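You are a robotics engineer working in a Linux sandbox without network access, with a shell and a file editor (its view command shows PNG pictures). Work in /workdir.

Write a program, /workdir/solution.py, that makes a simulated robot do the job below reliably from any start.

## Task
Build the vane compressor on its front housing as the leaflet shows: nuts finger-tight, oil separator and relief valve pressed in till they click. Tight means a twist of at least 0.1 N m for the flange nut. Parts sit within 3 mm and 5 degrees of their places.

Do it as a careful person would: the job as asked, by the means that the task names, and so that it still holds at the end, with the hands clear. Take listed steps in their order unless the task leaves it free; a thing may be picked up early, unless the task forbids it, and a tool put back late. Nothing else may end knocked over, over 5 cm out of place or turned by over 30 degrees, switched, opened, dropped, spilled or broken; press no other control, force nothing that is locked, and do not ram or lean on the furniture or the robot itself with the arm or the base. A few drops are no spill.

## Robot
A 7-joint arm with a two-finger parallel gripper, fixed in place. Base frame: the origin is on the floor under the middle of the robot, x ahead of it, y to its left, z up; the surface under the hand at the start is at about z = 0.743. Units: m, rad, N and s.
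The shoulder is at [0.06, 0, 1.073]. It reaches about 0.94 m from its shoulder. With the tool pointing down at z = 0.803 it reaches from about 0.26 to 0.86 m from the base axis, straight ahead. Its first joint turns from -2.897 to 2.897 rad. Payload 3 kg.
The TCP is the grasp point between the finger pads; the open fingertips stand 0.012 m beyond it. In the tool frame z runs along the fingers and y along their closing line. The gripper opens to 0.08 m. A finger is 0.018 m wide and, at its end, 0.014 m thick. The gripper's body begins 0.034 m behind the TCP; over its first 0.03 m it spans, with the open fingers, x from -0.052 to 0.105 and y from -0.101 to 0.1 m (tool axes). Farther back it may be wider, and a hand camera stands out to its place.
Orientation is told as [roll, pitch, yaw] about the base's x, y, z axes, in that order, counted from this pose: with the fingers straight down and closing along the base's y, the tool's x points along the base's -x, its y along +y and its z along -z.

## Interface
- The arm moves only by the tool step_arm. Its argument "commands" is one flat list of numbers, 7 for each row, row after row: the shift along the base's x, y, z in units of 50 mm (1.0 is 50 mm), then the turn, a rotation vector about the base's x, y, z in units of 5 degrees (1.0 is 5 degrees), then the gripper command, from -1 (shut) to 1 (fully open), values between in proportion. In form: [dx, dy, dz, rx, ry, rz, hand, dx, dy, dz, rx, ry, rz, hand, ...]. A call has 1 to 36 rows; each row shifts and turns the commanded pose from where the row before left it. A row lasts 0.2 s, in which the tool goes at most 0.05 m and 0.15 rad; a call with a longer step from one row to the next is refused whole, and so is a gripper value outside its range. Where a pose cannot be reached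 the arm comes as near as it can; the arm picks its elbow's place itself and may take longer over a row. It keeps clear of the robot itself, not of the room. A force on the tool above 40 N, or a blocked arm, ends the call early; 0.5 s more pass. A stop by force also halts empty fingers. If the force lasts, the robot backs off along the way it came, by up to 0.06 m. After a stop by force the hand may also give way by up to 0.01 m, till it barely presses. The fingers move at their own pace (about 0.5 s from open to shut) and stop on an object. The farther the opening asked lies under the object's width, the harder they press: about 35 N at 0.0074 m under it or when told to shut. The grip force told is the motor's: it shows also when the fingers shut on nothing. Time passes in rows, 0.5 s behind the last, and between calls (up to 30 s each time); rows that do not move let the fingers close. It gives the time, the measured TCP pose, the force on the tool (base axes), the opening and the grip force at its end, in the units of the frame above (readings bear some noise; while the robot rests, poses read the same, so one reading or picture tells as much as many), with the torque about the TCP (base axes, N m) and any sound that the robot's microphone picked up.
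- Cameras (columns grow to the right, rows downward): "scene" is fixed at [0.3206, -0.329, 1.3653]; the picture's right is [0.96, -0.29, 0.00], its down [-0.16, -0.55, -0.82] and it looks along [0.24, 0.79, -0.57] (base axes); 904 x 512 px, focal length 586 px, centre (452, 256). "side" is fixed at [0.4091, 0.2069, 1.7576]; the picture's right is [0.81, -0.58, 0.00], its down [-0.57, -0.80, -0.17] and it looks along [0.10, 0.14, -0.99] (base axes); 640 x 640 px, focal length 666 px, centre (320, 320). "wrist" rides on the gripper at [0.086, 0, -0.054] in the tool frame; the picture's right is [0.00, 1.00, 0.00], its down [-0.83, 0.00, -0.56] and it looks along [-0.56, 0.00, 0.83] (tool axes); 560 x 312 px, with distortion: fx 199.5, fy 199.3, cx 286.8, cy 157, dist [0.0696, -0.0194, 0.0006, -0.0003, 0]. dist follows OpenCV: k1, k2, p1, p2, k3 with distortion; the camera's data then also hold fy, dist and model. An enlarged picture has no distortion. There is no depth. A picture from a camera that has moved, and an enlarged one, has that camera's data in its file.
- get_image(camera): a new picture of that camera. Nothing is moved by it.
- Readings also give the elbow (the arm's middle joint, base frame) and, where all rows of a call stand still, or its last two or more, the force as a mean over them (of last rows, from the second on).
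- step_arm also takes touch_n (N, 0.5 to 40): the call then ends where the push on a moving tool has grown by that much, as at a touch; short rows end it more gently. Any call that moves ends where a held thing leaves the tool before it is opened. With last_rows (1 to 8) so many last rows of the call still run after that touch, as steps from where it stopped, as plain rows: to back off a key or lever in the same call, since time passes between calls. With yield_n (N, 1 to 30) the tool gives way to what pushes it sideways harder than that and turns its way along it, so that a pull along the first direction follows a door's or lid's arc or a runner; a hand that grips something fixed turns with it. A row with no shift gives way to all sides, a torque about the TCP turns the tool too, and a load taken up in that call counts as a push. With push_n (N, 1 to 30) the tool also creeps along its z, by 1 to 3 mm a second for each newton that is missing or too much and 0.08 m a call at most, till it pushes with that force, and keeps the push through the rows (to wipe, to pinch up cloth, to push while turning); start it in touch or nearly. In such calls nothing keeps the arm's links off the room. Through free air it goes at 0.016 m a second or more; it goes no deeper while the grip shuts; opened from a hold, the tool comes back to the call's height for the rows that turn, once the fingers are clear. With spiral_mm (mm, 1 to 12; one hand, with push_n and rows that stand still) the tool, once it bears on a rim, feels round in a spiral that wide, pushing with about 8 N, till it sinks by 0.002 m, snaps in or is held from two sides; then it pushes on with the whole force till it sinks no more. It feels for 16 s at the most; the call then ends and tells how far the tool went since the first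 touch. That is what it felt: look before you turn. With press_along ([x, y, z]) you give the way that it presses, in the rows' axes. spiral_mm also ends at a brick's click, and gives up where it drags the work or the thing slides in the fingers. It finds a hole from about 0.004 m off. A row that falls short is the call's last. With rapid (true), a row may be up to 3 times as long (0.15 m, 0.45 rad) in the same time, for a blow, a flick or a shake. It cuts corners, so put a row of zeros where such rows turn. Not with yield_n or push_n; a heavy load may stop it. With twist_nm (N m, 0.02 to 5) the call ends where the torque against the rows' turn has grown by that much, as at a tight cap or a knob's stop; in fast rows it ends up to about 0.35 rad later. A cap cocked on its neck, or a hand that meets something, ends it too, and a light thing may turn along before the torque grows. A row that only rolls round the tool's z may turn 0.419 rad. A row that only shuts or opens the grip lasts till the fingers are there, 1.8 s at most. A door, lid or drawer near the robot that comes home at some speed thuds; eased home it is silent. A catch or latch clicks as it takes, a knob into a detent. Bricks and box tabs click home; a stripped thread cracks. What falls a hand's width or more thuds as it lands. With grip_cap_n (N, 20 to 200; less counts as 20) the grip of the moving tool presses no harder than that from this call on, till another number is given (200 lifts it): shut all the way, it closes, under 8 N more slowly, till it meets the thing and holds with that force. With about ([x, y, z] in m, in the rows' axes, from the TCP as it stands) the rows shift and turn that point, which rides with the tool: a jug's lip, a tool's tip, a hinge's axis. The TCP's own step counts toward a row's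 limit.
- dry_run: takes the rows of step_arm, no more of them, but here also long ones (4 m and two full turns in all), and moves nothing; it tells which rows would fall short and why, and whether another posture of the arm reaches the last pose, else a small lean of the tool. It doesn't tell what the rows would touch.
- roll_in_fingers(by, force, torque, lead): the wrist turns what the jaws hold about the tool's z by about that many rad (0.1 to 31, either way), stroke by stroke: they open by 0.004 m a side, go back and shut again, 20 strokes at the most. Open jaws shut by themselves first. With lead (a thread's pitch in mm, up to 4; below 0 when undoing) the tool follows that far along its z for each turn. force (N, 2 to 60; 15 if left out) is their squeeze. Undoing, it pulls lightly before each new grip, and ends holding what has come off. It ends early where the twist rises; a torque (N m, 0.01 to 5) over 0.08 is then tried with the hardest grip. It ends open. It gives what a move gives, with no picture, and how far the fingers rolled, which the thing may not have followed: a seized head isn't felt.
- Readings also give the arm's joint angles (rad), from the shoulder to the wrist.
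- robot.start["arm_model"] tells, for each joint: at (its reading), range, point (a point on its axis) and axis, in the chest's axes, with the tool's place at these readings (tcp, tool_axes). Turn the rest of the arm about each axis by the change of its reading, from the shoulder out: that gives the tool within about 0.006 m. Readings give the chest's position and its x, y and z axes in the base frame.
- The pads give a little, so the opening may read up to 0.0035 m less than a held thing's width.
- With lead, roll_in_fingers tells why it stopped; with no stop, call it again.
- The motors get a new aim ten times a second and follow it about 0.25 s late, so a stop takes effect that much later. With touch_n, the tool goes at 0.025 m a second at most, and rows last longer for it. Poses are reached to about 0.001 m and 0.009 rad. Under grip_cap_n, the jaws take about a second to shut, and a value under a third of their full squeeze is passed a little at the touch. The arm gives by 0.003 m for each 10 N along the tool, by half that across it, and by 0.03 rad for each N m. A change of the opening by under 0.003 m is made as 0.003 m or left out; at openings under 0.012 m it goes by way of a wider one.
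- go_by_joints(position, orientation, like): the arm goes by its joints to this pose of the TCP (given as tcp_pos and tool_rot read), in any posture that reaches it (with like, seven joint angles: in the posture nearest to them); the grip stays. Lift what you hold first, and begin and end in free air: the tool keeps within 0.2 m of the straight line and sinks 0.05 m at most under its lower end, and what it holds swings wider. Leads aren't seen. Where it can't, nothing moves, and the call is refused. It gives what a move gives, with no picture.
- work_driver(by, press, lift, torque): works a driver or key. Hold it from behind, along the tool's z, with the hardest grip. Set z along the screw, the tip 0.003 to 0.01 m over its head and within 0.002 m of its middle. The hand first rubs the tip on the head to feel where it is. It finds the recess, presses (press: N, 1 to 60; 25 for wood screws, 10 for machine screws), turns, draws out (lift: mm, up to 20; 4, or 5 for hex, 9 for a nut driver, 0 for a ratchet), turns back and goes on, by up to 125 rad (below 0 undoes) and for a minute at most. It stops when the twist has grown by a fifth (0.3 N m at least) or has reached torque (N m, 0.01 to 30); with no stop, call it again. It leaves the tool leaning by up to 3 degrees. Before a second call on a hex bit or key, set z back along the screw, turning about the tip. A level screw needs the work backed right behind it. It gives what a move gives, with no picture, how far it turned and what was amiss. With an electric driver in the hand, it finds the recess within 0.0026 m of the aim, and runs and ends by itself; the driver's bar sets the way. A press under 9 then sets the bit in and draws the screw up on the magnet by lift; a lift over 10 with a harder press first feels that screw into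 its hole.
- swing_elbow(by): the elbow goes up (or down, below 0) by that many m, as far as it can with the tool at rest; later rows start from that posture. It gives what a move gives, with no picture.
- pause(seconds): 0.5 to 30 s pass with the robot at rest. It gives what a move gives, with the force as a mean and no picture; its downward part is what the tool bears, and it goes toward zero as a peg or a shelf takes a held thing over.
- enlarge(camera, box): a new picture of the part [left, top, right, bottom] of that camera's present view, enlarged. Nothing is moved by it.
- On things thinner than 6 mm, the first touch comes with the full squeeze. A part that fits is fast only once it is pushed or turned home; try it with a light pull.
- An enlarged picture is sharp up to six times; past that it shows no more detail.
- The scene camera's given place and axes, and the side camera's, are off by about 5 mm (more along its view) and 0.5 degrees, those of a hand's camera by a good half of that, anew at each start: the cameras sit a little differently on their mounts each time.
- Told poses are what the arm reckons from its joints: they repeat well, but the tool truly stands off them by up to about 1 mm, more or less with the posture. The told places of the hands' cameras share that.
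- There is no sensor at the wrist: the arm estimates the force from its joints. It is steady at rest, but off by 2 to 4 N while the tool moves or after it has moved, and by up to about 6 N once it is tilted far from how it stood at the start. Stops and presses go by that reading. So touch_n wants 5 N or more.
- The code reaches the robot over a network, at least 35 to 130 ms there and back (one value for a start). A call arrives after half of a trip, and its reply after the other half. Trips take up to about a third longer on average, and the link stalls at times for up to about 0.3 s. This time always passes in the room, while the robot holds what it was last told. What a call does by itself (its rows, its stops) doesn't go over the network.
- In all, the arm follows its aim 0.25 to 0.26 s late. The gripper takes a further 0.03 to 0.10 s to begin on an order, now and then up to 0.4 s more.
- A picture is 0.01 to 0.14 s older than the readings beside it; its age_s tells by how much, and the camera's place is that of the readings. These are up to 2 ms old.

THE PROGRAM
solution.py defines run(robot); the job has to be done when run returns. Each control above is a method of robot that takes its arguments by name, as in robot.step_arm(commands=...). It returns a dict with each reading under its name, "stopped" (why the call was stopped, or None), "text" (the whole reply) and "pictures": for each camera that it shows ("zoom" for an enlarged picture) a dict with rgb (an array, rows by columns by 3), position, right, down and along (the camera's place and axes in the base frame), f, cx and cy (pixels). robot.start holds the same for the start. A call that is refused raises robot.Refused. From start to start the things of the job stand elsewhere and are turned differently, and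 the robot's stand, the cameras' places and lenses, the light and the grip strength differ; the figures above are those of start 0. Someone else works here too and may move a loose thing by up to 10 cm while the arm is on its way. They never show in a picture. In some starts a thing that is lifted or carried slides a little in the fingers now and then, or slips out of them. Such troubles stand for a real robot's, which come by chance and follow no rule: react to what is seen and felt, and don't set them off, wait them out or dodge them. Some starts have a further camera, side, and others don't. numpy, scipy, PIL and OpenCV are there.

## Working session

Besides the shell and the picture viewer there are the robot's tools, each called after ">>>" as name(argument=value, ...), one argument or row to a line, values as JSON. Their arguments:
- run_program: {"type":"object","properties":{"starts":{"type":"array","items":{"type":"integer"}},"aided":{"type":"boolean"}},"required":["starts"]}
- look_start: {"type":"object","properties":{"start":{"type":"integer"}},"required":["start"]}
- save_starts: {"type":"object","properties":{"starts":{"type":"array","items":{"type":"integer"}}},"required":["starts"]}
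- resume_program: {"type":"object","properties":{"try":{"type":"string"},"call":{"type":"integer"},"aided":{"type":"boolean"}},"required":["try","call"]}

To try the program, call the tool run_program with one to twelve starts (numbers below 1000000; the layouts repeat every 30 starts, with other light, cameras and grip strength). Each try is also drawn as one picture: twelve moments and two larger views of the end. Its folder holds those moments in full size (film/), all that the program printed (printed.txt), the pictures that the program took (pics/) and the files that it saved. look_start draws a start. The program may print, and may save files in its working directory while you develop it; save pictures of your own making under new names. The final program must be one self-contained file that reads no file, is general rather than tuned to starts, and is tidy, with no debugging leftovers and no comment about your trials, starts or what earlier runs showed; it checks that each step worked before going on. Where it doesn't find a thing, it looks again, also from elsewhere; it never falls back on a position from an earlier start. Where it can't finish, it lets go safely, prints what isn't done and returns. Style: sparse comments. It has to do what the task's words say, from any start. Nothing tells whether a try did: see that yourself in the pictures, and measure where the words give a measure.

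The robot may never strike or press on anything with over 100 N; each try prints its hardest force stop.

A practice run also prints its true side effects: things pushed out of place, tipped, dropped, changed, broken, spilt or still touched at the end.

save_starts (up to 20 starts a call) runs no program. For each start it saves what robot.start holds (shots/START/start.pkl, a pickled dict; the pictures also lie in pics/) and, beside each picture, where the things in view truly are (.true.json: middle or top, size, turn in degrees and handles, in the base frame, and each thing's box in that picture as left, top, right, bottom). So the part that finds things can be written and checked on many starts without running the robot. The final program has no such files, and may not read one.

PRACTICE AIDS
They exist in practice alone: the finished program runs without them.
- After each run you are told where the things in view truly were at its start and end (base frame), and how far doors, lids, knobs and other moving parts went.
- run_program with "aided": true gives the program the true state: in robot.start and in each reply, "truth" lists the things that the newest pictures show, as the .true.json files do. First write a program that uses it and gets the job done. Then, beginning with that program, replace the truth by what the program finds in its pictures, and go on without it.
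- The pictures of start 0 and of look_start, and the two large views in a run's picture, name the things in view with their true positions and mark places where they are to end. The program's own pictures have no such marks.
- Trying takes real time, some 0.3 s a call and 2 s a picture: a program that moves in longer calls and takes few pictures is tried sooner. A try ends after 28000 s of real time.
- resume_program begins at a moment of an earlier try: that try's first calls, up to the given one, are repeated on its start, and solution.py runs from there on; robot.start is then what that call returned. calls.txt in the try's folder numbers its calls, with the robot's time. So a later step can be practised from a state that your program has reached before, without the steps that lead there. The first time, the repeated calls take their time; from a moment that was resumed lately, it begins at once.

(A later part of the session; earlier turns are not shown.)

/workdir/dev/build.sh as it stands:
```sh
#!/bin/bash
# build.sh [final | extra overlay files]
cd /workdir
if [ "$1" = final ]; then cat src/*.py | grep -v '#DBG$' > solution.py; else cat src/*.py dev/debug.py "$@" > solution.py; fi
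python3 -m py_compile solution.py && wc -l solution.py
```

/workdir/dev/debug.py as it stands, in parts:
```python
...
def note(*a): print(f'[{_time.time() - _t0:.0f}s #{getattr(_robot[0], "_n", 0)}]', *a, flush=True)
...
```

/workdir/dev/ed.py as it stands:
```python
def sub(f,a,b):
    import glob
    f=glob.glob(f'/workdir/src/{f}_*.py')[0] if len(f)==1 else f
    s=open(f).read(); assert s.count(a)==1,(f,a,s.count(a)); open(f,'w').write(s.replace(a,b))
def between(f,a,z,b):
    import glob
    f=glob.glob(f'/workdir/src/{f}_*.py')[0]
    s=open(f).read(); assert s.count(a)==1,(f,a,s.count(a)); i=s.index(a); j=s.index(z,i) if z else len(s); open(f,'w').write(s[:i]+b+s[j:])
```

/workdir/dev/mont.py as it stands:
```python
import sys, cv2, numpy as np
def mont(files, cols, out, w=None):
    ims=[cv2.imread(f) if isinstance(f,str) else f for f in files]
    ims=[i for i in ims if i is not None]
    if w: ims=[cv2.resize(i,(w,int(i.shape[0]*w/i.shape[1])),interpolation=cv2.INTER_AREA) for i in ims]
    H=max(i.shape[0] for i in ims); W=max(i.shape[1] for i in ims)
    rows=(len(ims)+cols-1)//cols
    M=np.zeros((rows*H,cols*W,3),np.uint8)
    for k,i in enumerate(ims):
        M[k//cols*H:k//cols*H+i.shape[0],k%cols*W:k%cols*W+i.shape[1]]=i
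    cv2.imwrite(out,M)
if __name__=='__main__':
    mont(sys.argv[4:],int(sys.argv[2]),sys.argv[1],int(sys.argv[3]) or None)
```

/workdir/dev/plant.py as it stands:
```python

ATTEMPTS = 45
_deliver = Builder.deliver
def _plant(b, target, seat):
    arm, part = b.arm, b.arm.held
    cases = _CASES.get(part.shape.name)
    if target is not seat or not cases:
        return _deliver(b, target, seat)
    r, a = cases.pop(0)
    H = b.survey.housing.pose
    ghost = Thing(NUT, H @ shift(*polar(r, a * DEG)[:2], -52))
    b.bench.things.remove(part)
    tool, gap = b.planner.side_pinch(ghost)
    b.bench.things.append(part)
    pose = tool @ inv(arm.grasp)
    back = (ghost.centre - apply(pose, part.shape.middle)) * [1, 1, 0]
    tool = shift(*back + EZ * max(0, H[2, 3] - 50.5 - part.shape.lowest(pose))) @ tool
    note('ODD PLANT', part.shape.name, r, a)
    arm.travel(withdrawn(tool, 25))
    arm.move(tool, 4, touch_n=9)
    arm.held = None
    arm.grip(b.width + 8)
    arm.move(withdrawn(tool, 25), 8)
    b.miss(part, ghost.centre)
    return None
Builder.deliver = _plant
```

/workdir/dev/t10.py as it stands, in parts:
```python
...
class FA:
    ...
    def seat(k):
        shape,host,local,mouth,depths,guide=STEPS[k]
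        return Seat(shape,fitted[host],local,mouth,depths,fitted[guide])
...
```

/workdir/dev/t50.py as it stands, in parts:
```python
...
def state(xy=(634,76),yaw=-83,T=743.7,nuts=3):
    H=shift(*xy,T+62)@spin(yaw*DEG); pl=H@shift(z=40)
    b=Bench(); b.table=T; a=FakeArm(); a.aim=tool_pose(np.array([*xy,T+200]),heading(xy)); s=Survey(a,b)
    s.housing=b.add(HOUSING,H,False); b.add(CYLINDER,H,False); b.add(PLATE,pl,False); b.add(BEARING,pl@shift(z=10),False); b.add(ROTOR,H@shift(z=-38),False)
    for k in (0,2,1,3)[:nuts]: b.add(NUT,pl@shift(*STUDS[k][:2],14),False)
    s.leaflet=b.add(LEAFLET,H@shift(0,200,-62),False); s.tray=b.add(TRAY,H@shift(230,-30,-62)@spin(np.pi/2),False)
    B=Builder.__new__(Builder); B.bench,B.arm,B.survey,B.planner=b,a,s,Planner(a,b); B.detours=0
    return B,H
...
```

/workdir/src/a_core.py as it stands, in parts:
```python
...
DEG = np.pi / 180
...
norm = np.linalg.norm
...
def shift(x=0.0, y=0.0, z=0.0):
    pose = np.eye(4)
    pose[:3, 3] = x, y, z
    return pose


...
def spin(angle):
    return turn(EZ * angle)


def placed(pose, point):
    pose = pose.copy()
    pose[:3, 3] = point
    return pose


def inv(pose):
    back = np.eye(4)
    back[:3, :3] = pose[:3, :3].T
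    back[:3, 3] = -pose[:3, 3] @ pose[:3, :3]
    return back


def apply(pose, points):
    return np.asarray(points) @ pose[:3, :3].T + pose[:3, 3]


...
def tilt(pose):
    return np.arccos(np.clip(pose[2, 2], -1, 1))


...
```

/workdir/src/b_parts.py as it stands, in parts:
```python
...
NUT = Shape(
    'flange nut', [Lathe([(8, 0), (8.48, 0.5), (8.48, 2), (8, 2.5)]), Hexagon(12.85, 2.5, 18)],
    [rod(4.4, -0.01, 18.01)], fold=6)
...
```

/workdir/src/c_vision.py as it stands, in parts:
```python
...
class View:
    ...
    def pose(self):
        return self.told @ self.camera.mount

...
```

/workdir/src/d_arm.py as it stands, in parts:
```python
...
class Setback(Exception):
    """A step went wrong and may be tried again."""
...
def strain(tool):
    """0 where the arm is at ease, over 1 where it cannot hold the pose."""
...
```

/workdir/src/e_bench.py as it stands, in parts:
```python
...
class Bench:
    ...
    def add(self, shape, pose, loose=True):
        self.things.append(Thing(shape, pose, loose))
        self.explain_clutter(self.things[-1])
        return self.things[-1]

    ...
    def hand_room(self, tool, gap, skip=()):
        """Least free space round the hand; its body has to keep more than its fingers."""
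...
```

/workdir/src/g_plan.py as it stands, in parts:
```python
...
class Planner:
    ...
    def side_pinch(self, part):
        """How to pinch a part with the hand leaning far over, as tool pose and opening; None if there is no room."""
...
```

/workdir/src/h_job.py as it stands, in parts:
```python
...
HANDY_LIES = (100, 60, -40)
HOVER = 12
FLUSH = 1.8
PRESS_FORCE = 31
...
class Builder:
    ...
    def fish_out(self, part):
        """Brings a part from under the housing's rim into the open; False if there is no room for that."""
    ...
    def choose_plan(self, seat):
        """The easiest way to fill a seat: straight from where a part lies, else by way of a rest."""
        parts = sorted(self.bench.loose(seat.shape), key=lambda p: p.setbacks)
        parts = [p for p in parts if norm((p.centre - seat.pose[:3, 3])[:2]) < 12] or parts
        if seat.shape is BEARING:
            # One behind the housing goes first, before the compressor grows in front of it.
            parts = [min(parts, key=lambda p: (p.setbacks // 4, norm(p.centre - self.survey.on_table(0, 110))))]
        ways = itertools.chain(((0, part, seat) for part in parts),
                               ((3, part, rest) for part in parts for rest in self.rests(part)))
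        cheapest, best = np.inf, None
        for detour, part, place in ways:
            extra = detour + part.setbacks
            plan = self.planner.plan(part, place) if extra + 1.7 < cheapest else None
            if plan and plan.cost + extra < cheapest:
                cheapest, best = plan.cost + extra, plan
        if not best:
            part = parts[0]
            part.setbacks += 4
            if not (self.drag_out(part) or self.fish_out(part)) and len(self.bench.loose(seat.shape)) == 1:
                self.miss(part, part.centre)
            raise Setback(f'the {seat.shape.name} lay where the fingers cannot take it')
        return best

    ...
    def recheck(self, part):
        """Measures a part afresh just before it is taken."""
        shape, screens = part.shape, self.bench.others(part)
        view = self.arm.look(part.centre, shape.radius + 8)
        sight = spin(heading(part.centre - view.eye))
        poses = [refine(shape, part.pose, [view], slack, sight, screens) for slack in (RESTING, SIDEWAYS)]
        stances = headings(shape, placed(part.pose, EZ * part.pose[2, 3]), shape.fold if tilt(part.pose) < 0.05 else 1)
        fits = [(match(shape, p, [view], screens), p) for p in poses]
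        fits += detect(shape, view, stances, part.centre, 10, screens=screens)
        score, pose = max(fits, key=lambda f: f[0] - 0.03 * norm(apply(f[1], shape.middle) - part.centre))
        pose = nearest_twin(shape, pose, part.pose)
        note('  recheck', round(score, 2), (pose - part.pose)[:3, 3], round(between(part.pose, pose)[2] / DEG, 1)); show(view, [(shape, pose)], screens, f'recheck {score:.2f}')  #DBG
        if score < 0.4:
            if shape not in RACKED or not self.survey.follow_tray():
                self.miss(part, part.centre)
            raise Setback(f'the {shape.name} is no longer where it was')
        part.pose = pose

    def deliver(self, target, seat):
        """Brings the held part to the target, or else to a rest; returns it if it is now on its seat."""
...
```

```bash
cd /workdir/runs/047_start66; grep -v "^ *<\|^$\|settled\|  roll\|stroke" printed.txt | cut -c1-190 | grep -v -E "\] +(press|turn|nut |gap)" | head -90
```

```text
[986s #1] resumed [ 0.2  -0.56  0.59]
[986s #1] checkpoint 15 [-0.07, 0.452, 0.042, 1.866, -0.021, 0.831, 0.29]
[986s #1] ===== flange nut 15 926.6
[987s #1] plan 0.53 Seat True part (91.5,-74.7,-62.0) yaw 147.2 tilt 0.0 grasp (0.0,0.0,19.5) yaw 0.0 tilt 0.0 27.5 lean 0 strain 0
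[990s #3]   recheck 0.75 [-0.25  0.15 -0.  ] 1.1
[994s #7]   gripped 12.4 41.0 [ 0.2 -0.1 -0.3]
[997s #9] ODD PLANT flange nut 48 140
[1039s #15]   suspects [(0.34, '(-42.1,44.4,-43.4) yaw 82.7 tilt 93.5'), (0.31, '(-70.2,-16.2,-53.4) yaw -70.6 tilt 93.5'), (0.3, '(-87.6,85.7,-53.4) yaw 41.1 tilt 93.5'), (0.3, '(-35.1,33.1
[1054s #16]   confirm flange nut [0.67] (-34.9,33.1,-43.4) yaw -87.3 tilt 93.5
[1063s #20]   confirm flange nut [0.68] (-35.0,33.1,-43.4) yaw -87.8 tilt 93.5
[1071s #21] ODD fish (-35.0,33.1,-43.4) yaw -87.8 tilt 93.5 (array([-0.95,  0.35,  0.  ]), np.float64(0.23561775561017317), np.float64(0.9861127207858578)) 0 28.953889347363543
[1079s #28] ODD fished [ 0.59 -0.13  0.7 ] 13.6 [0.6 3.1 1.9] [0.175, 1.124, 0.093, 1.189, -0.864, 1.593, -0.634]
the flange nut lay where the fingers cannot take it
[1105s #37]   suspects [(0.5, '(-123.2,-191.7,-62.0) yaw 138.7 tilt 0.0'), (0.43, '(-122.4,-192.8,-44.0) yaw -45.5 tilt 180.0'), (0.28, '(-121.1,-181.7,-53.4) yaw 31.3 tilt 93.5'), (0.27, '(
[1109s #39]   confirm flange nut [0.7] (-123.1,-191.2,-62.0) yaw 138.8 tilt 0.0
[1113s #41]   confirm flange nut [0.68] (-123.1,-191.3,-62.0) yaw 79.7 tilt 0.0
[1113s #41] plan 0.48 Seat True part (-123.1,-191.3,-62.0) yaw 79.7 tilt 0.0 grasp (0.0,0.0,19.5) yaw 0.0 tilt 0.0 27.5 lean 0 strain 0
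[1116s #43]   recheck 0.73 [-0.21 -0.05 -0.  ] 1.5
[1120s #47]   gripped 12.4 40.6 [-1.5  0.3 -0.3]
[1124s #49] ODD PLANT flange nut 50 15
[1133s #51] heard thud
the flange nut slipped out of the fingers
[1145s #52]   suspects [(0.58, '(-101.3,-99.2,-44.0) yaw -33.9 tilt 180.0'), (0.58, '(-101.3,-99.2,-44.0) yaw -93.8 tilt 180.0'), (0.43, '(-102.0,-97.9,-62.0) yaw 133.6 tilt 0.0'), (0.35, '(
[1155s #55]   confirm flange nut [0.62] (-101.8,-98.7,-44.0) yaw -35.2 tilt 180.0
[1159s #57]   confirm flange nut [0.64] (-101.7,-98.8,-44.0) yaw -36.1 tilt 180.0
[1162s #59] plan 8.45 Spot False part (-101.7,-98.8,-44.0) yaw -36.1 tilt 180.0 grasp (-2.6,0.0,-7.6) yaw 180.0 tilt 135.0 31 lean 45 strain 0
[1166s #62]   recheck 0.77 [ 0.16 -0.09  0.  ] 17.4
the flange nut has moved
[1168s #64] plan 8.44 Spot False part (-101.7,-98.6,-44.0) yaw -18.6 tilt 180.0 grasp (-2.6,0.0,-7.6) yaw 180.0 tilt 135.0 31 lean 45 strain 0
[1170s #67]   recheck 0.8 [ 0.03  0.16 -0.  ] -29.5
the flange nut has moved
[1173s #69] plan 8.53 Spot False part (-101.9,-98.7,-44.0) yaw -48.1 tilt 180.0 grasp (-2.6,0.0,-7.6) yaw 180.0 tilt 135.0 31 lean 45 strain 0.26
[1176s #72]   recheck 0.81 [-0.03 -0.25 -0.  ] 22.8
the flange nut has moved
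[1178s #74] plan 8.5 Spot False part (-101.6,-98.6,-44.0) yaw -25.4 tilt 180.0 grasp (-2.6,0.0,-7.6) yaw 180.0 tilt 135.0 31 lean 45 strain 0
[1182s #77]   recheck 0.76 [-0.38 -0.17 -0.  ] 26.0
the flange nut has moved
[1185s #79] plan 8.47 Spot False part (-101.4,-99.0,-44.0) yaw 0.6 tilt 180.0 grasp (-2.6,0.0,-7.6) yaw 180.0 tilt 135.0 31 lean 45 strain 0
[1188s #82]   recheck 0.77 [ 0.2   0.32 -0.  ] 24.8
the flange nut has moved
[1190s #84] plan 8.97 Spot False part (-101.7,-98.8,-44.0) yaw 25.4 tilt 180.0 grasp (1.6,0.0,-7.5) yaw 180.0 tilt 155.0 31 lean 25 strain 0
[1194s #87]   recheck 0.69 [-0.16  0.15 -0.  ] -0.5
[1198s #92]   gripped 14.8 40.8 [-0.2 -1.  -0.2]
[1211s #96]   in hand 0.38 [0.   0.37 1.78]
[1211s #96]   grasp now 0.49(0.5,0.4,-5.3)9.0deg
[1215s #99]   in hand 0.5 [0.   0.19 0.27]
[1215s #99]   grasp now 0.50(0.0,0.2,0.3)0.0deg
[1221s #103]   led in 0.5 of 0.0 False [-3.1  3.2 -1. ] [ 0.33 -0.09]
[1229s #109]   suspects [(0.36, '(-112.0,-179.8,-53.4) yaw 33.6 tilt 93.5'), (0.31, '(-113.5,-178.7,-53.4) yaw -47.9 tilt 93.5'), (0.3, '(-128.1,-176.9,-53.4) yaw 126.8 tilt 93.5'), (0.3, '(
[1232s #111]   confirm flange nut [0.56] (-112.8,-180.2,-53.4) yaw -27.4 tilt 93.2
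[1236s #113]   confirm flange nut [0.57] (-112.9,-180.2,-53.5) yaw -40.7 tilt 91.4
[1238s #115] plan 2.46 Spot False part (-112.9,-180.2,-53.5) yaw -40.7 tilt 91.4 grasp (-9.3,0.0,16.6) yaw 0.0 tilt 45.0 27.5 lean 46 strain 0
[1242s #118]   recheck 0.61 [ 0.21 -0.12 -0.  ] 0.1
[1245s #122]   gripped 12.4 41.3 [3.2 1.4 0.9]
[1253s #126]   in hand 0.46 [ 0.    0.18 -0.31]
[1253s #126]   grasp now 0.58(2.1,0.1,-0.8)1.2deg
[1260s #131]   led in 0.6 of 0.0 False [-3.9  1.9  0.3] [ 0.06 -0.66]
[1269s #137]   suspects [(0.48, '(-119.0,-186.5,-62.0) yaw 144.1 tilt 0.0'), (0.45, '(-118.7,-186.6,-62.0) yaw 108.5 tilt 0.0'), (0.41, '(-117.6,-186.9,-44.0) yaw -45.1 tilt 180.0'), (0.4, '
[1272s #139] ODD unwinding [-2.011, 0.803, 2.436, 2.569, -0.51, 1.278, 0.496]
[1278s #142]   confirm flange nut [0.72] (-118.6,-185.9,-62.0) yaw 145.9 tilt 0.0
[1282s #144]   confirm flange nut [0.69] (-118.6,-186.1,-62.0) yaw 84.4 tilt 0.0
[1282s #144] plan 0.49 Seat True part (-118.6,-186.1,-62.0) yaw 84.4 tilt 0.0 grasp (0.0,0.0,19.5) yaw 0.0 tilt 0.0 27.5 lean 0 strain 0
[1285s #146]   recheck 0.76 [-0.26  0.2  -0.  ] 0.8
[1288s #150]   gripped 12.4 40.9 [-3.2  0.2  1.2]
[1296s #153]   in hand 0.5 [-0.    0.1  -0.77]
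[1297s #153]   grasp now 0.50(-0.0,0.1,-0.8)0.0deg
[1297s #153]   drift end plate [0.5  0.94 0.48] [-0.48  0.33 -0.  ] 0.7 yaw 76
[1302s #156]   led in 0.2 of 1.5 True [1.2 0.3 0.9] [0.41 0.01]
[1398s #186]   drift end plate [0.6  1.   0.58] [-0.61  0.16 -0.  ] 0.7 yaw 42
[1398s #186]   gauge [0.45 0.99 1.  ] (0.5,0.3,-0.0) yaw -11.8 tilt 0.0
[1398s #186]      raised [(2.2, 0.4), (8.0, 0.15)]
[1399s #186]   gauged 0.45 0.0
[1399s #186] checkpoint 16 [-0.265, 0.278, 0.162, 2.15, -0.065, 0.717, -0.798]
[1399s #186] ===== relief valve 16 1299.2
[1401s #186] plan 0.41 Seat True part (248.0,-60.8,-52.0) yaw 84.0 tilt 0.0 grasp (0.0,0.0,35.5) yaw 0.0 tilt 0.0 28 lean 0 strain 0
[1406s #188]   recheck 0.73 [ 0.02  0.25 -0.  ] -0.6
[1411s #194]   gripped 13.0 41.1 [-1.6 -1.2 -0.9]
[1416s #196] ODD PLANT relief valve 56 200
[1432s #202]   suspects [(0.45, '(-38.9,-17.2,-45.1) yaw 140.0 tilt 90.0'), (0.41, '(-61.0,-26.0,-14.0) yaw -71.0 tilt 180.0'), (0.28, '(-70.2,2.6,-45.1) yaw 140.1 tilt 90.0'), (0.27, '(-90.
[1434s #203]   confirm relief valve [0.66] (-38.9,-17.5,-44.8) yaw -69.8 tilt 90.0
[1441s #207]   confirm relief valve [0.64] (-39.0,-17.5,-44.8) yaw -69.7 tilt 90.0
[1443s #209] plan 8.85 Spot False part (-39.0,-17.5,-44.8) yaw -69.7 tilt 90.0 grasp (8.9,2.4,36.3) yaw 15.0 tilt 65.0 28 lean 29 strain 0.73
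[1447s #212]   recheck 0.5 [-0.34  0.36  0.  ] -0.7
[1470s #218]   gripped 12.4 41.5 [-1.4  1.7  1. ]
[1479s #222]   in hand 0.32 [-0.   -0.58 -2.78]
[1479s #222]   grasp now 0.49(1.8,-0.4,-2.2)10.3deg
[1494s #230]   suspects [(0.42, '(-134.2,-181.2,-55.1) yaw 140.1 tilt 90.0'), (0.25, '(-98.7,-187.7,-55.1) yaw 140.2 tilt 90.0'), (0.24, '(-107.5,-231.3,-55.1) yaw 140.1 tilt 90.0'), (0.22, 
[1496s #232]   confirm relief valve [0.62] (-134.0,-181.0,-54.9) yaw 27.0 tilt 90.0
[1499s #234]   confirm relief valve [0.58] (-134.0,-181.2,-55.1) yaw 25.1 tilt 90.0
[1500s #234] plan 5.59 Spot False part (-134.0,-181.2,-55.1) yaw 25.1 tilt 90.0 grasp (-6.7,0.0,20.8) yaw 0.0 tilt 90.0 28 lean 0 strain 0
```

View /workdir/runs/047_start66/film.png

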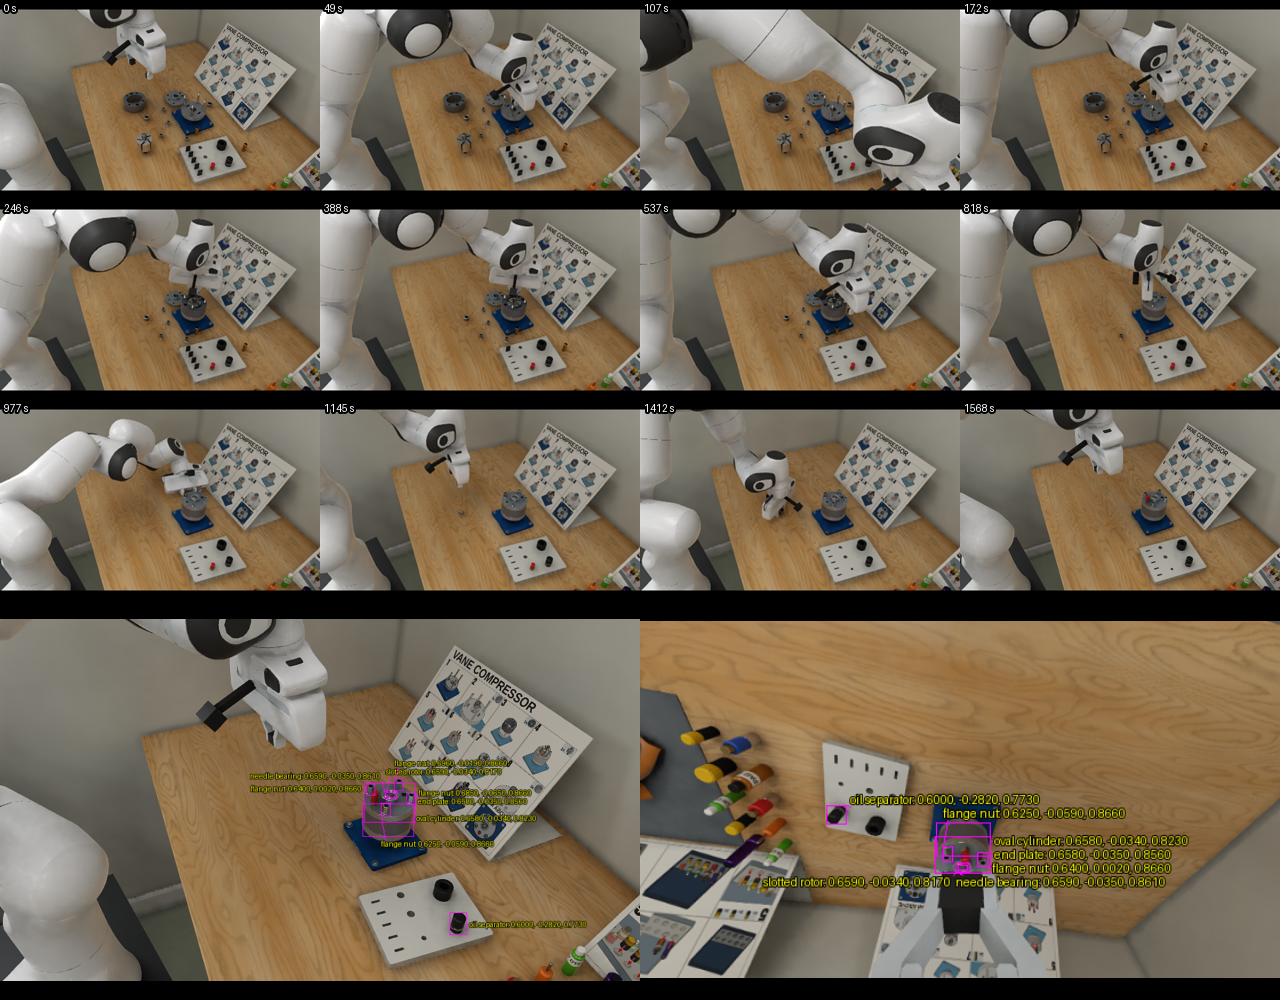

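```bash
cd /workdir/dev; cat > /tmp/e4.py <<'E'
from ed import *
sub('h','''            raise Setback(f'the {shape.name} is no longer where it was')
        part.pose = pose
''','''            raise Setback(f'the {shape.name} is no longer where it was')
        # The flange of an upturned nut hides which way its flats face.
        part.pose = placed(part.pose, pose[:3, 3]) if shape is NUT and tilt(pose) > 3 else pose
''')
E
PYTHONPATH=. python3 /tmp/e4.py; cat > t54.py <<'E'
from t50 import *
B,H=state(); b=B.bench
part=b.add(NUT,shift(663,115,b.table+10)@spin(-65*DEG)); t,g=B.planner.side_pinch(part); print('408 case: lean',np.arccos(-t[2,2])/DEG,g,strain(t),b.hand_room(t,g,[part]))
E
PYTHONPATH=.:$PYTHONPATH python3 t54.py
python3 resume.py 034_start66 15; echo "_CASES = {'flange nut': [(48, 15), (52, 235), (52, 320), (53, 55)], 'relief valve': [(60, 140)], 'oil separator': [(62, 20)]}" >> /tmp/ov.py; ./build.sh /tmp/ov.py dev/plant.py
```

```text
408 case: lean 62.0 28.9564125367001 0.14234835568332754 0.9991892486897918
[]
2326 solution.py
```

>>> resume_program(
  try="034_start66",
  call=515,
)

```text
start 66: the program ran to its end; ended at 1337 s after 163 calls; force stops 0; side effects: vc nut is still touched; picture: runs/048_start66/film.png
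truly, at the start (base frame, m): needle bearing middle [0.505, 0.083, 0.749], turned -80.0 degrees; needle bearing middle [0.781, -0.015, 0.749], turned -75.0 degrees; oval cylinder middle [0.511, 0.186, 0.761], turned -13.0 degrees; slotted rotor middle [0.403, -0.055, 0.793], turned 126.0 degrees; vane middle [0.526, -0.154, 0.766], turned -19.0 degrees; vane middle [0.517, -0.178, 0.766], turned -19.0 degrees; vane middle [0.509, -0.203, 0.766], turned -19.0 degrees; vane middle [0.5, -0.227, 0.766], turned -19.0 degrees; vane middle [0.492, -0.252, 0.766], turned -19.0 degrees; valve sleeve middle [0.705, -0.269, 0.761], turned 148.0 degrees; valve sleeve middle [0.617, -0.105, 0.761], turned 134.0 degrees; end plate middle [0.684, 0.106, 0.754], turned -103.0 degrees; flange nut middle [0.494, -0.033, 0.75], turned -86.0 degrees; flange nut middle [0.592, 0.08, 0.75], turned 28.0 degrees; flange nut middle [0.56, 0.005, 0.75], turned -82.0 degrees; flange nut middle [0.564, -0.106, 0.75], turned -134.0 degrees
truly, at the end (base frame, m): needle bearing middle [0.659, -0.035, 0.861], turned -79.0 degrees; oval cylinder middle [0.658, -0.034, 0.823], turned -103.0 degrees; slotted rotor middle [0.659, -0.034, 0.817], turned 115.0 degrees; end plate middle [0.658, -0.035, 0.856], turned -103.0 degrees; flange nut middle [0.696, -0.019, 0.866], turned -54.0 degrees; flange nut middle [0.64, 0.002, 0.866], turned 65.0 degrees; flange nut middle [0.685, -0.065, 0.866], turned -55.0 degrees; flange nut middle [0.499, 0.134, 0.771], turned -91.0 degrees; oil separator middle [0.6, -0.282, 0.773], turned -109.0 degrees; relief valve middle [0.541, -0.261, 0.77], turned -109.0 degrees; vane rack middle [0.577, -0.227, 0.763], turned -109.0 degrees
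```

```bash
cd /workdir/runs/048_start66; grep -E "ODD|^[A-Za-z]|plan |confirm|=====|heard|Error" printed.txt | cut -c1-175 | sed 's/np.float64//g' | head -100
```

```text
[0s #1] ===== flange nut 15 926.6
[1s #1] plan 0.53 Seat True part (91.5,-74.7,-62.0) yaw 147.2 tilt 0.0 grasp (0.0,0.0,19.5) yaw 0.0 tilt 0.0 27.5 lean 0 strain 0
[12s #9] ODD PLANT flange nut 48 15
[83s #20]   confirm flange nut [0.02] (-23.1,-125.9,-53.4) yaw -143.1 tilt 93.7
        < v003_confirm
[84s #21]   confirm flange nut [0.02] (-12.0,-106.5,-53.4) yaw 74.0 tilt 93.0
        < v004_confirm
[124s #25]   confirm flange nut [0.16] (69.0,42.0,-43.5) yaw -82.7 tilt 92.5
        < v006_confirm
[126s #26]   confirm flange nut [0.65] (47.2,11.7,-43.4) yaw 130.9 tilt 93.2
        < v007_confirm
[133s #28]   confirm flange nut [0.61] (47.4,11.7,-43.4) yaw 131.7 tilt 93.5
        < v008_confirm
[167s #29] ODD fish (47.4,11.7,-43.4) yaw 131.7 tilt 93.5 (array([ 0.85,  0.31, -0.  ]), (-0.3597858051285973), (-0.8619446712674341)) 0 28.9639694216836
[177s #36] ODD fished [ 0.26  0.28 -0.05] 14.6 [-2.1  3.5 -2.3] [-0.391, 1.004, 0.049, 1.372, 0.614, 1.466, 0.579]
the flange nut lay where the fingers cannot take it
[206s #47]   confirm flange nut [0.71] (-123.4,-192.3,-62.0) yaw 78.9 tilt 0.0
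        < v010_confirm
[210s #49]   confirm flange nut [0.69] (-123.4,-192.4,-62.0) yaw 79.1 tilt 0.0
        < v011_confirm
[210s #49] plan 0.48 Seat True part (-123.4,-192.4,-62.0) yaw 79.1 tilt 0.0 grasp (0.0,0.0,19.5) yaw 0.0 tilt 0.0 27.5 lean 0 strain 0
[222s #58] ODD PLANT flange nut 52 235
[272s #68]   confirm flange nut [0.05] (41.5,-37.1,-43.4) yaw -138.3 tilt 93.1
        < v014_confirm
[274s #69]   confirm flange nut [0.06] (44.0,-59.1,-34.0) yaw -57.7 tilt 180.0
        < v015_confirm
[296s #75]   confirm flange nut [0.21] (-69.5,-47.8,-53.6) yaw 86.6 tilt 85.9
        < v017_confirm
[320s #81]   confirm flange nut [0.02] (106.4,-60.4,-53.4) yaw -176.2 tilt 93.5
        < v019_confirm
[324s #83]   confirm flange nut [0.17] (-4.6,-18.1,62.6) yaw 17.9 tilt 94.1
        < v020_confirm
[346s #95]   confirm flange nut [0.65] (-26.3,-39.8,-43.4) yaw 111.7 tilt 93.5
        < v021_confirm
[353s #97]   confirm flange nut [0.66] (-26.3,-39.9,-43.4) yaw 111.9 tilt 93.5
        < v022_confirm
[356s #99] plan 3.93 Spot False part (-26.3,-39.9,-43.4) yaw 111.9 tilt 93.5 grasp (9.5,0.0,21.4) yaw 0.0 tilt 55.0 27.5 lean 38 strain 0
[396s #125]   confirm flange nut [0.55] (-135.0,-198.6,-53.4) yaw -65.0 tilt 93.1
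        < v026_confirm
[400s #127]   confirm flange nut [0.58] (-135.0,-198.5,-53.4) yaw -65.6 tilt 93.1
        < v027_confirm
[403s #129] plan 2.87 Spot False part (-135.0,-198.5,-53.4) yaw -65.6 tilt 93.1 grasp (-9.5,0.0,15.9) yaw 0.0 tilt 55.0 27.5 lean 38 strain 0
[435s #152] ODD unwinding [2.477, 0.89, -2.337, 2.546, 0.609, 1.358, -0.503]
[441s #155]   confirm flange nut [0.68] (-126.6,-193.2,-62.0) yaw 130.9 tilt 0.0
        < v031_confirm
[445s #157]   confirm flange nut [0.7] (-126.7,-193.4,-62.0) yaw 131.1 tilt 0.0
        < v032_confirm
[445s #157] plan 0.47 Seat True part (-126.7,-193.4,-62.0) yaw 131.1 tilt 0.0 grasp (0.0,0.0,19.5) yaw 0.0 tilt 0.0 27.5 lean 0 strain 0
Traceback (most recent call last):
TypeError: cannot unpack non-iterable NoneType object
[453s #164] ODD peak MB 553 cpu 154
```

```bash
cd /workdir/dev; grep -A22 Traceback ../runs/048_start66/printed.txt | grep -v "^$" | tail -6; python3 - <<'E'
s=open('/workdir/dev/plant.py').read()
s=s.replace("""    tool, gap = b.planner.side_pinch(ghost)
    b.bench.things.append(part)
""","""    plan = b.planner.side_pinch(ghost)
    b.bench.things.append(part)
    if not plan:
        note('ODD cannot plant', r, a)
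        return _plant(b, target, seat)
    tool, gap = plan
""")
open('/workdir/dev/plant.py','w').write(s)
E
python3 resume.py 034_start66 15; echo "_CASES = {'flange nut': [(55, 55)], 'relief valve': [(60, 135)], 'oil separator': [(62, 30)]}" >> /tmp/ov.py; ./build.sh /tmp/ov.py dev/plant.py
```

```text
  File "solution.py", line 2313, in _plant
    tool, gap = b.planner.side_pinch(ghost)
    ^^^^^^^^^
TypeError: cannot unpack non-iterable NoneType object
[453s #164] END
[453s #164] ODD peak MB 553 cpu 154
[]
2330 solution.py
```

>>> resume_program(
  try="034_start66",
  call=515,
)

```text
start 66: the program ran to its end; ended at 1712 s after 261 calls; force stops 0; side effects: none; picture: runs/049_start66/film.png
truly, at the start (base frame, m): needle bearing middle [0.505, 0.083, 0.749], turned -80.0 degrees; needle bearing middle [0.781, -0.015, 0.749], turned -75.0 degrees; oval cylinder middle [0.511, 0.186, 0.761], turned -13.0 degrees; slotted rotor middle [0.403, -0.055, 0.793], turned 126.0 degrees; vane middle [0.526, -0.154, 0.766], turned -19.0 degrees; vane middle [0.517, -0.178, 0.766], turned -19.0 degrees; vane middle [0.509, -0.203, 0.766], turned -19.0 degrees; vane middle [0.5, -0.227, 0.766], turned -19.0 degrees; vane middle [0.492, -0.252, 0.766], turned -19.0 degrees; valve sleeve middle [0.705, -0.269, 0.761], turned 148.0 degrees; valve sleeve middle [0.617, -0.105, 0.761], turned 134.0 degrees; end plate middle [0.684, 0.106, 0.754], turned -103.0 degrees; flange nut middle [0.494, -0.033, 0.75], turned -86.0 degrees; flange nut middle [0.592, 0.08, 0.75], turned 28.0 degrees; flange nut middle [0.56, 0.005, 0.75], turned -82.0 degrees; flange nut middle [0.564, -0.106, 0.75], turned -134.0 degrees
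truly, at the end (base frame, m): needle bearing middle [0.659, -0.035, 0.861], turned -79.0 degrees; oval cylinder middle [0.658, -0.034, 0.823], turned -103.0 degrees; slotted rotor middle [0.659, -0.034, 0.817], turned 115.0 degrees; end plate middle [0.658, -0.035, 0.856], turned -103.0 degrees; flange nut middle [0.696, -0.019, 0.866], turned -54.0 degrees; flange nut middle [0.64, 0.002, 0.866], turned 65.0 degrees; flange nut middle [0.685, -0.065, 0.866], turned -55.0 degrees; oil separator middle [0.6, -0.282, 0.773], turned -109.0 degrees; relief valve middle [0.541, -0.261, 0.77], turned -109.0 degrees; blue adaptor middle [0.457, -0.385, 0.77], turned -103.0 degrees; vane rack middle [0.577, -0.227, 0.763], turned -109.0 degrees; oil vial middle [0.517, -0.4, 0.776], turned -103.0 degrees; small port bung middle [0.443, -0.444, 0.765], turned -103.0 degrees; large port bung middle [0.503, -0.458, 0.765], turned -103.0 degrees; red adaptor middle [0.577, -0.414, 0.77], turned -103.0 degrees
```

```bash
cd /workdir/runs/049_start66; grep -v "^ *<" printed.txt | grep -E "ODD|^[A-Za-z]|plan |confirm|=====|heard|Error" | cut -c1-150 | sed 's/np.float64//g' | head -90
```

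```text
[0s #1] ===== flange nut 15 926.6
[1s #1] plan 0.53 Seat True part (91.5,-74.7,-62.0) yaw 147.2 tilt 0.0 grasp (0.0,0.0,19.5) yaw 0.0 tilt 0.0 27.5 lean 0 strain 0
[11s #9] ODD PLANT flange nut 55 55
[77s #17]   confirm flange nut [0.33] (68.5,4.4,-53.4) yaw 99.7 tilt 93.5
[79s #18]   confirm flange nut [0.33] (68.1,23.1,-53.4) yaw 93.9 tilt 93.9
[120s #24]   confirm flange nut [0.12] (42.4,27.8,-43.4) yaw 173.7 tilt 93.5
[122s #25]   confirm flange nut [0.36] (66.9,50.2,-37.8) yaw -65.5 tilt 94.2
[129s #27]   confirm flange nut [0.23] (60.4,47.4,-37.8) yaw -177.7 tilt 93.5
[157s #31]   confirm flange nut [0.62] (31.6,40.7,-43.4) yaw 124.3 tilt 93.6
[163s #33]   confirm flange nut [0.61] (31.5,41.1,-43.4) yaw 122.5 tilt 93.5
[166s #35] plan 4.04 Spot False part (31.5,41.1,-43.4) yaw 122.5 tilt 93.5 grasp (9.5,0.0,21.4) yaw 0.0 tilt 55.0 27.5 lean 39 strain 0
the grip on the flange nut failed
[176s #45] plan 5.33 Spot False part (34.8,42.2,-43.4) yaw 122.7 tilt 93.5 grasp (9.5,0.0,21.4) yaw 0.0 tilt 55.0 27.5 lean 39 strain 0
the flange nut is no longer where it was
[235s #56]   confirm flange nut [0.07] (62.7,66.4,-43.4) yaw -1.5 tilt 93.5
[240s #58]   confirm flange nut [0.4] (134.8,4.2,-35.4) yaw 94.3 tilt 93.5
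[245s #60]   confirm flange nut [0.23] (134.8,4.2,-35.4) yaw 95.4 tilt 93.5
[282s #64]   confirm flange nut [0.41] (-7.4,58.7,62.6) yaw 3.7 tilt 93.5
[287s #67]   confirm flange nut [0.23] (-7.4,58.6,62.6) yaw 2.9 tilt 93.5
[291s #70]   confirm flange nut [0.07] (141.6,175.2,-53.4) yaw 92.6 tilt 93.5
[317s #82]   confirm flange nut [0.65] (-14.4,27.9,-42.9) yaw -123.9 tilt 94.3
[324s #84]   confirm flange nut [0.42] (-14.0,27.9,-42.9) yaw -112.1 tilt 93.9
[330s #86]   confirm flange nut [0.1] (-63.5,40.5,-34.0) yaw -86.8 tilt 180.0
[396s #94]   confirm flange nut [0.72] (54.7,43.0,-43.4) yaw 91.2 tilt 93.6
[401s #96]   confirm flange nut [0.4] (54.7,42.9,-43.4) yaw 91.6 tilt 93.6
[415s #102]   confirm flange nut [0.36] (269.5,-134.3,-35.4) yaw -89.1 tilt 93.3
[419s #104]   confirm flange nut [0.21] (269.2,-134.4,-35.4) yaw -90.9 tilt 92.9
[441s #108]   confirm flange nut [0.21] (387.1,-47.1,-62.0) yaw 121.5 tilt 0.0
[444s #110]   confirm flange nut [0.35] (273.8,-91.1,-35.5) yaw -92.8 tilt 91.3
[449s #112]   confirm flange nut [0.21] (273.6,-91.5,-35.5) yaw -94.4 tilt 91.3
[465s #116]   confirm flange nut [0.36] (283.4,2.7,-35.4) yaw -88.7 tilt 92.7
[470s #118]   confirm flange nut [0.22] (283.4,2.7,-35.4) yaw -90.4 tilt 92.7
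[472s #119]   confirm flange nut [0.15] (294.0,31.4,-35.4) yaw -87.0 tilt 93.5
[488s #124]   confirm flange nut [0.59] (482.9,191.5,-53.1) yaw -97.4 tilt 95.3
[493s #127]   confirm flange nut [0.33] (482.6,189.8,-53.4) yaw -98.8 tilt 95.6
[498s #130]   confirm flange nut [0.36] (438.1,13.1,-53.4) yaw 89.9 tilt 92.9
[502s #132]   confirm flange nut [0.19] (438.1,13.1,-53.4) yaw 90.7 tilt 92.9
[518s #136]   confirm flange nut [0.03] (448.6,47.9,-44.0) yaw -88.8 tilt 180.0
[520s #138]   confirm flange nut [0.49] (480.3,11.5,-53.5) yaw 90.5 tilt 90.5
[525s #141]   confirm flange nut [0.3] (480.8,11.2,-53.5) yaw 90.7 tilt 90.6
[533s #145]   confirm flange nut [0.47] (480.5,-117.6,-53.5) yaw 90.4 tilt 91.0
[537s #147]   confirm flange nut [0.28] (480.5,-117.6,-53.5) yaw 90.5 tilt 91.0
[539s #148]   confirm flange nut [0.38] (498.2,-166.4,-52.5) yaw -172.4 tilt 97.7
[544s #151]   confirm flange nut [0.2] (498.1,-166.3,-52.7) yaw -170.8 tilt 97.7
[559s #160]   confirm flange nut [0.03] (-380.6,-427.4,-53.5) yaw -89.2 tilt 91.5
[661s #187]   confirm flange nut [0.33] (378.5,142.1,-53.4) yaw 160.0 tilt 93.4
[665s #190]   confirm flange nut [0.17] (373.5,-53.9,-53.5) yaw -41.3 tilt 92.3
[678s #194]   confirm flange nut [0.29] (374.9,-45.0,-53.4) yaw 133.3 tilt 93.5
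[690s #198]   confirm flange nut [0.02] (394.4,-428.9,-53.4) yaw -80.5 tilt 93.5
[691s #199]   confirm flange nut [0.15] (403.8,-422.8,-53.4) yaw 1.1 tilt 93.2
[721s #219]   confirm flange nut [0.19] (-216.7,174.1,-53.4) yaw -4.0 tilt 93.6
[747s #224]   confirm flange nut [0.24] (-16.1,175.3,-53.4) yaw 133.8 tilt 93.4
[748s #225]   confirm flange nut [0.15] (-5.6,171.3,-53.4) yaw 57.9 tilt 92.8
[775s #229]   confirm flange nut [0.07] (48.0,-65.4,-43.4) yaw -173.1 tilt 93.7
[779s #231]   confirm flange nut [0.27] (-20.6,-41.6,62.6) yaw -52.9 tilt 93.3
[834s #242]   confirm flange nut [0.04] (149.2,187.7,-53.4) yaw -115.4 tilt 93.7
[836s #243]   confirm flange nut [0.04] (154.3,205.5,-53.4) yaw -97.8 tilt 93.1
[848s #249]   confirm flange nut [0.33] (401.9,141.9,-53.4) yaw 4.6 tilt 93.5
[849s #250]   confirm flange nut [0.02] (419.2,143.6,-44.0) yaw -73.5 tilt 180.0
[864s #255]   confirm flange nut [0.27] (281.3,-43.3,-35.4) yaw -88.9 tilt 93.5
[865s #256]   confirm flange nut [0.31] (282.8,-25.0,-35.4) yaw -91.6 tilt 93.7
[880s #260]   confirm flange nut [0.35] (276.0,-69.5,-35.5) yaw -94.7 tilt 91.2
Stopped: no flange nut is in sight
Not fitted: flange nut, relief valve, oil separator
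[883s #262] ODD peak MB 553 cpu 386
```

```bash
cd /workdir/runs/049_start66; grep -A1 -E "#(33|42|44|4[5-9]|82|84|94|96)\]" printed.txt | cut -c1-130 | grep -v "^--"; F=$(grep -A1 -E "#(33|4[0-9]|82|84|94|96)\] +(confirm|recheck)" printed.txt | grep "<" | awk '{print $2}'); echo $F; cd ../../dev; PYTHONPATH=.:$PYTHONPATH python3 mont.py /tmp/m2.png 4 420 $(for f in $F; do ls ../runs/049_start66/$f.{png,jpg} 2>/dev/null; done); sed -n '/def confirm/,/def search_near/p' ../src/f_survey.py | grep -v '#DBG'; sed -n '/def search_everywhere/,$p' ../src/f_survey.py | grep -v '#DBG'
```

```text
[163s #33]   confirm flange nut [0.61] (31.5,41.1,-43.4) yaw 122.5 tilt 93.5
        < v011_confirm
[173s #42]   gripped 0.0 32.2 [1.2 6.9 0.4]
the grip on the flange nut failed
[176s #45] plan 5.33 Spot False part (34.8,42.2,-43.4) yaw 122.7 tilt 93.5 grasp (9.5,0.0,21.4) yaw 0.0 tilt 55.0 27.5 lean 39 str
[178s #48]   recheck 0.22 [ 1.18 -0.05  0.  ] -3.4
        < v013_recheck
[317s #82]   confirm flange nut [0.65] (-14.4,27.9,-42.9) yaw -123.9 tilt 94.3
        < v023_confirm
[324s #84]   confirm flange nut [0.42] (-14.0,27.9,-42.9) yaw -112.1 tilt 93.9
        < v024_confirm
[396s #94]   confirm flange nut [0.72] (54.7,43.0,-43.4) yaw 91.2 tilt 93.6
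        < v026_confirm
[401s #96]   confirm flange nut [0.4] (54.7,42.9,-43.4) yaw 91.6 tilt 93.6
        < v027_confirm
v011_confirm v013_recheck v023_confirm v024_confirm v026_confirm v027_confirm
    def confirm(self, shape, pose):
        """Looks closely at a suspected part from two sides; its pose, or None."""
        suspect, views, score = Thing(shape, pose), [], 0
        self.bench.things.append(suspect)
        for view in itertools.islice(self.watch(suspect.centre, shape.radius + 12, [suspect], 130 + shape.size), 2):
            views.append(view)
            score = self.fit_closely(suspect, views)
            if score < 0.35:
                break
        self.bench.things.remove(suspect)
        return suspect.pose if score > 0.43 else None

    def search(self, shape, rounds):
        """Enters the first suspect that a close look confirms."""
        refuted = []
        for suspects in rounds:
            known = len(refuted)
            for score, pose in sorted(suspects, key=lambda c: -c[0]):
                foot = np.append(apply(pose, shape.middle)[:2], shape.lowest(pose))
                fresh = all(norm(foot - spot) > 15 or score > earlier + 0.08 for earlier, spot in refuted)
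                if fresh and score > 0.28 and len(refuted) < known + 2:
                    pose = self.confirm(shape, pose)
                    if pose is not None:
                        return self.bench.add(shape, pose)
                    refuted.append((score, foot))
        return None

    def search_near(self, shape, point):
    def search_everywhere(self, shape):
        looks = itertools.chain(self.sweep(0), self.sweep(1.6, (-95, -70)), self.sweep(-1.2, (-95, 60)))
        return self.search(shape, (self.suspects(shape, view, point, 160) for point, view in looks))
```

View /tmp/m2.png

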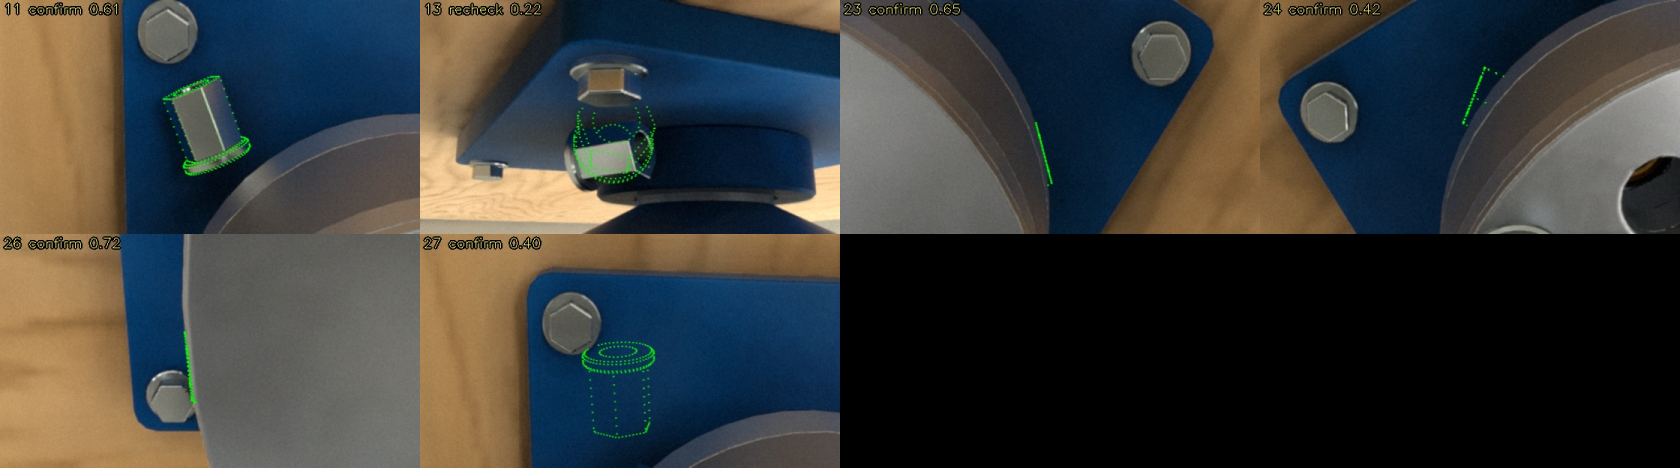

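```bash
cd /workdir/dev; cat > /tmp/e5.py <<'E'
from ed import *
sub('h','''        ways = itertools.chain(((0, part, seat) for part in parts),''','''        place = apply(inv(self.survey.housing.pose), parts[0].centre)
        if norm(place[:2]) < RIM_REACH and place[2] < -20 and self.fish_out(parts[0]):
            raise Setback(f'the {seat.shape.name} lay under the rim of the housing')
        ways = itertools.chain(((0, part, seat) for part in parts),''')
sub('h',"HOVER = 12\n","RIM_REACH = 58\nHOVER = 12\n")
E
PYTHONPATH=. python3 /tmp/e5.py; ./build.sh /tmp/ov.py dev/plant.py
```

```text
2334 solution.py
```

>>> resume_program(
  try="034_start66",
  call=515,
)

```text
start 66: the program ran to its end; ended at 2209 s after 590 calls; force stops 6, the hardest at 134 N; side effects: none; picture: runs/050_start66/film.png
truly, at the start (base frame, m): needle bearing middle [0.505, 0.083, 0.749], turned -80.0 degrees; needle bearing middle [0.781, -0.015, 0.749], turned -75.0 degrees; oval cylinder middle [0.511, 0.186, 0.761], turned -13.0 degrees; slotted rotor middle [0.403, -0.055, 0.793], turned 126.0 degrees; vane middle [0.526, -0.154, 0.766], turned -19.0 degrees; vane middle [0.517, -0.178, 0.766], turned -19.0 degrees; vane middle [0.509, -0.203, 0.766], turned -19.0 degrees; vane middle [0.5, -0.227, 0.766], turned -19.0 degrees; vane middle [0.492, -0.252, 0.766], turned -19.0 degrees; valve sleeve middle [0.705, -0.269, 0.761], turned 148.0 degrees; valve sleeve middle [0.617, -0.105, 0.761], turned 134.0 degrees; end plate middle [0.684, 0.106, 0.754], turned -103.0 degrees; flange nut middle [0.494, -0.033, 0.75], turned -86.0 degrees; flange nut middle [0.592, 0.08, 0.75], turned 28.0 degrees; flange nut middle [0.56, 0.005, 0.75],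 turned -82.0 degrees; flange nut middle [0.564, -0.106, 0.75], turned -134.0 degrees
truly, at the end (base frame, m): needle bearing middle [0.659, -0.034, 0.861], turned -80.0 degrees; oval cylinder middle [0.658, -0.034, 0.823], turned -103.0 degrees; slotted rotor middle [0.659, -0.034, 0.817], turned 114.0 degrees; end plate middle [0.659, -0.034, 0.856], turned -104.0 degrees; flange nut middle [0.696, -0.019, 0.866], turned -54.0 degrees; flange nut middle [0.64, 0.002, 0.866], turned 67.0 degrees; flange nut middle [0.685, -0.065, 0.866], turned -53.0 degrees; flange nut middle [0.625, -0.059, 0.866], turned -173.0 degrees; oil separator middle [0.692, -0.042, 0.871], turned 149.0 degrees; relief valve middle [0.625, -0.026, 0.868], turned 107.0 degrees; vane rack middle [0.577, -0.227, 0.763], turned -109.0 degrees
```

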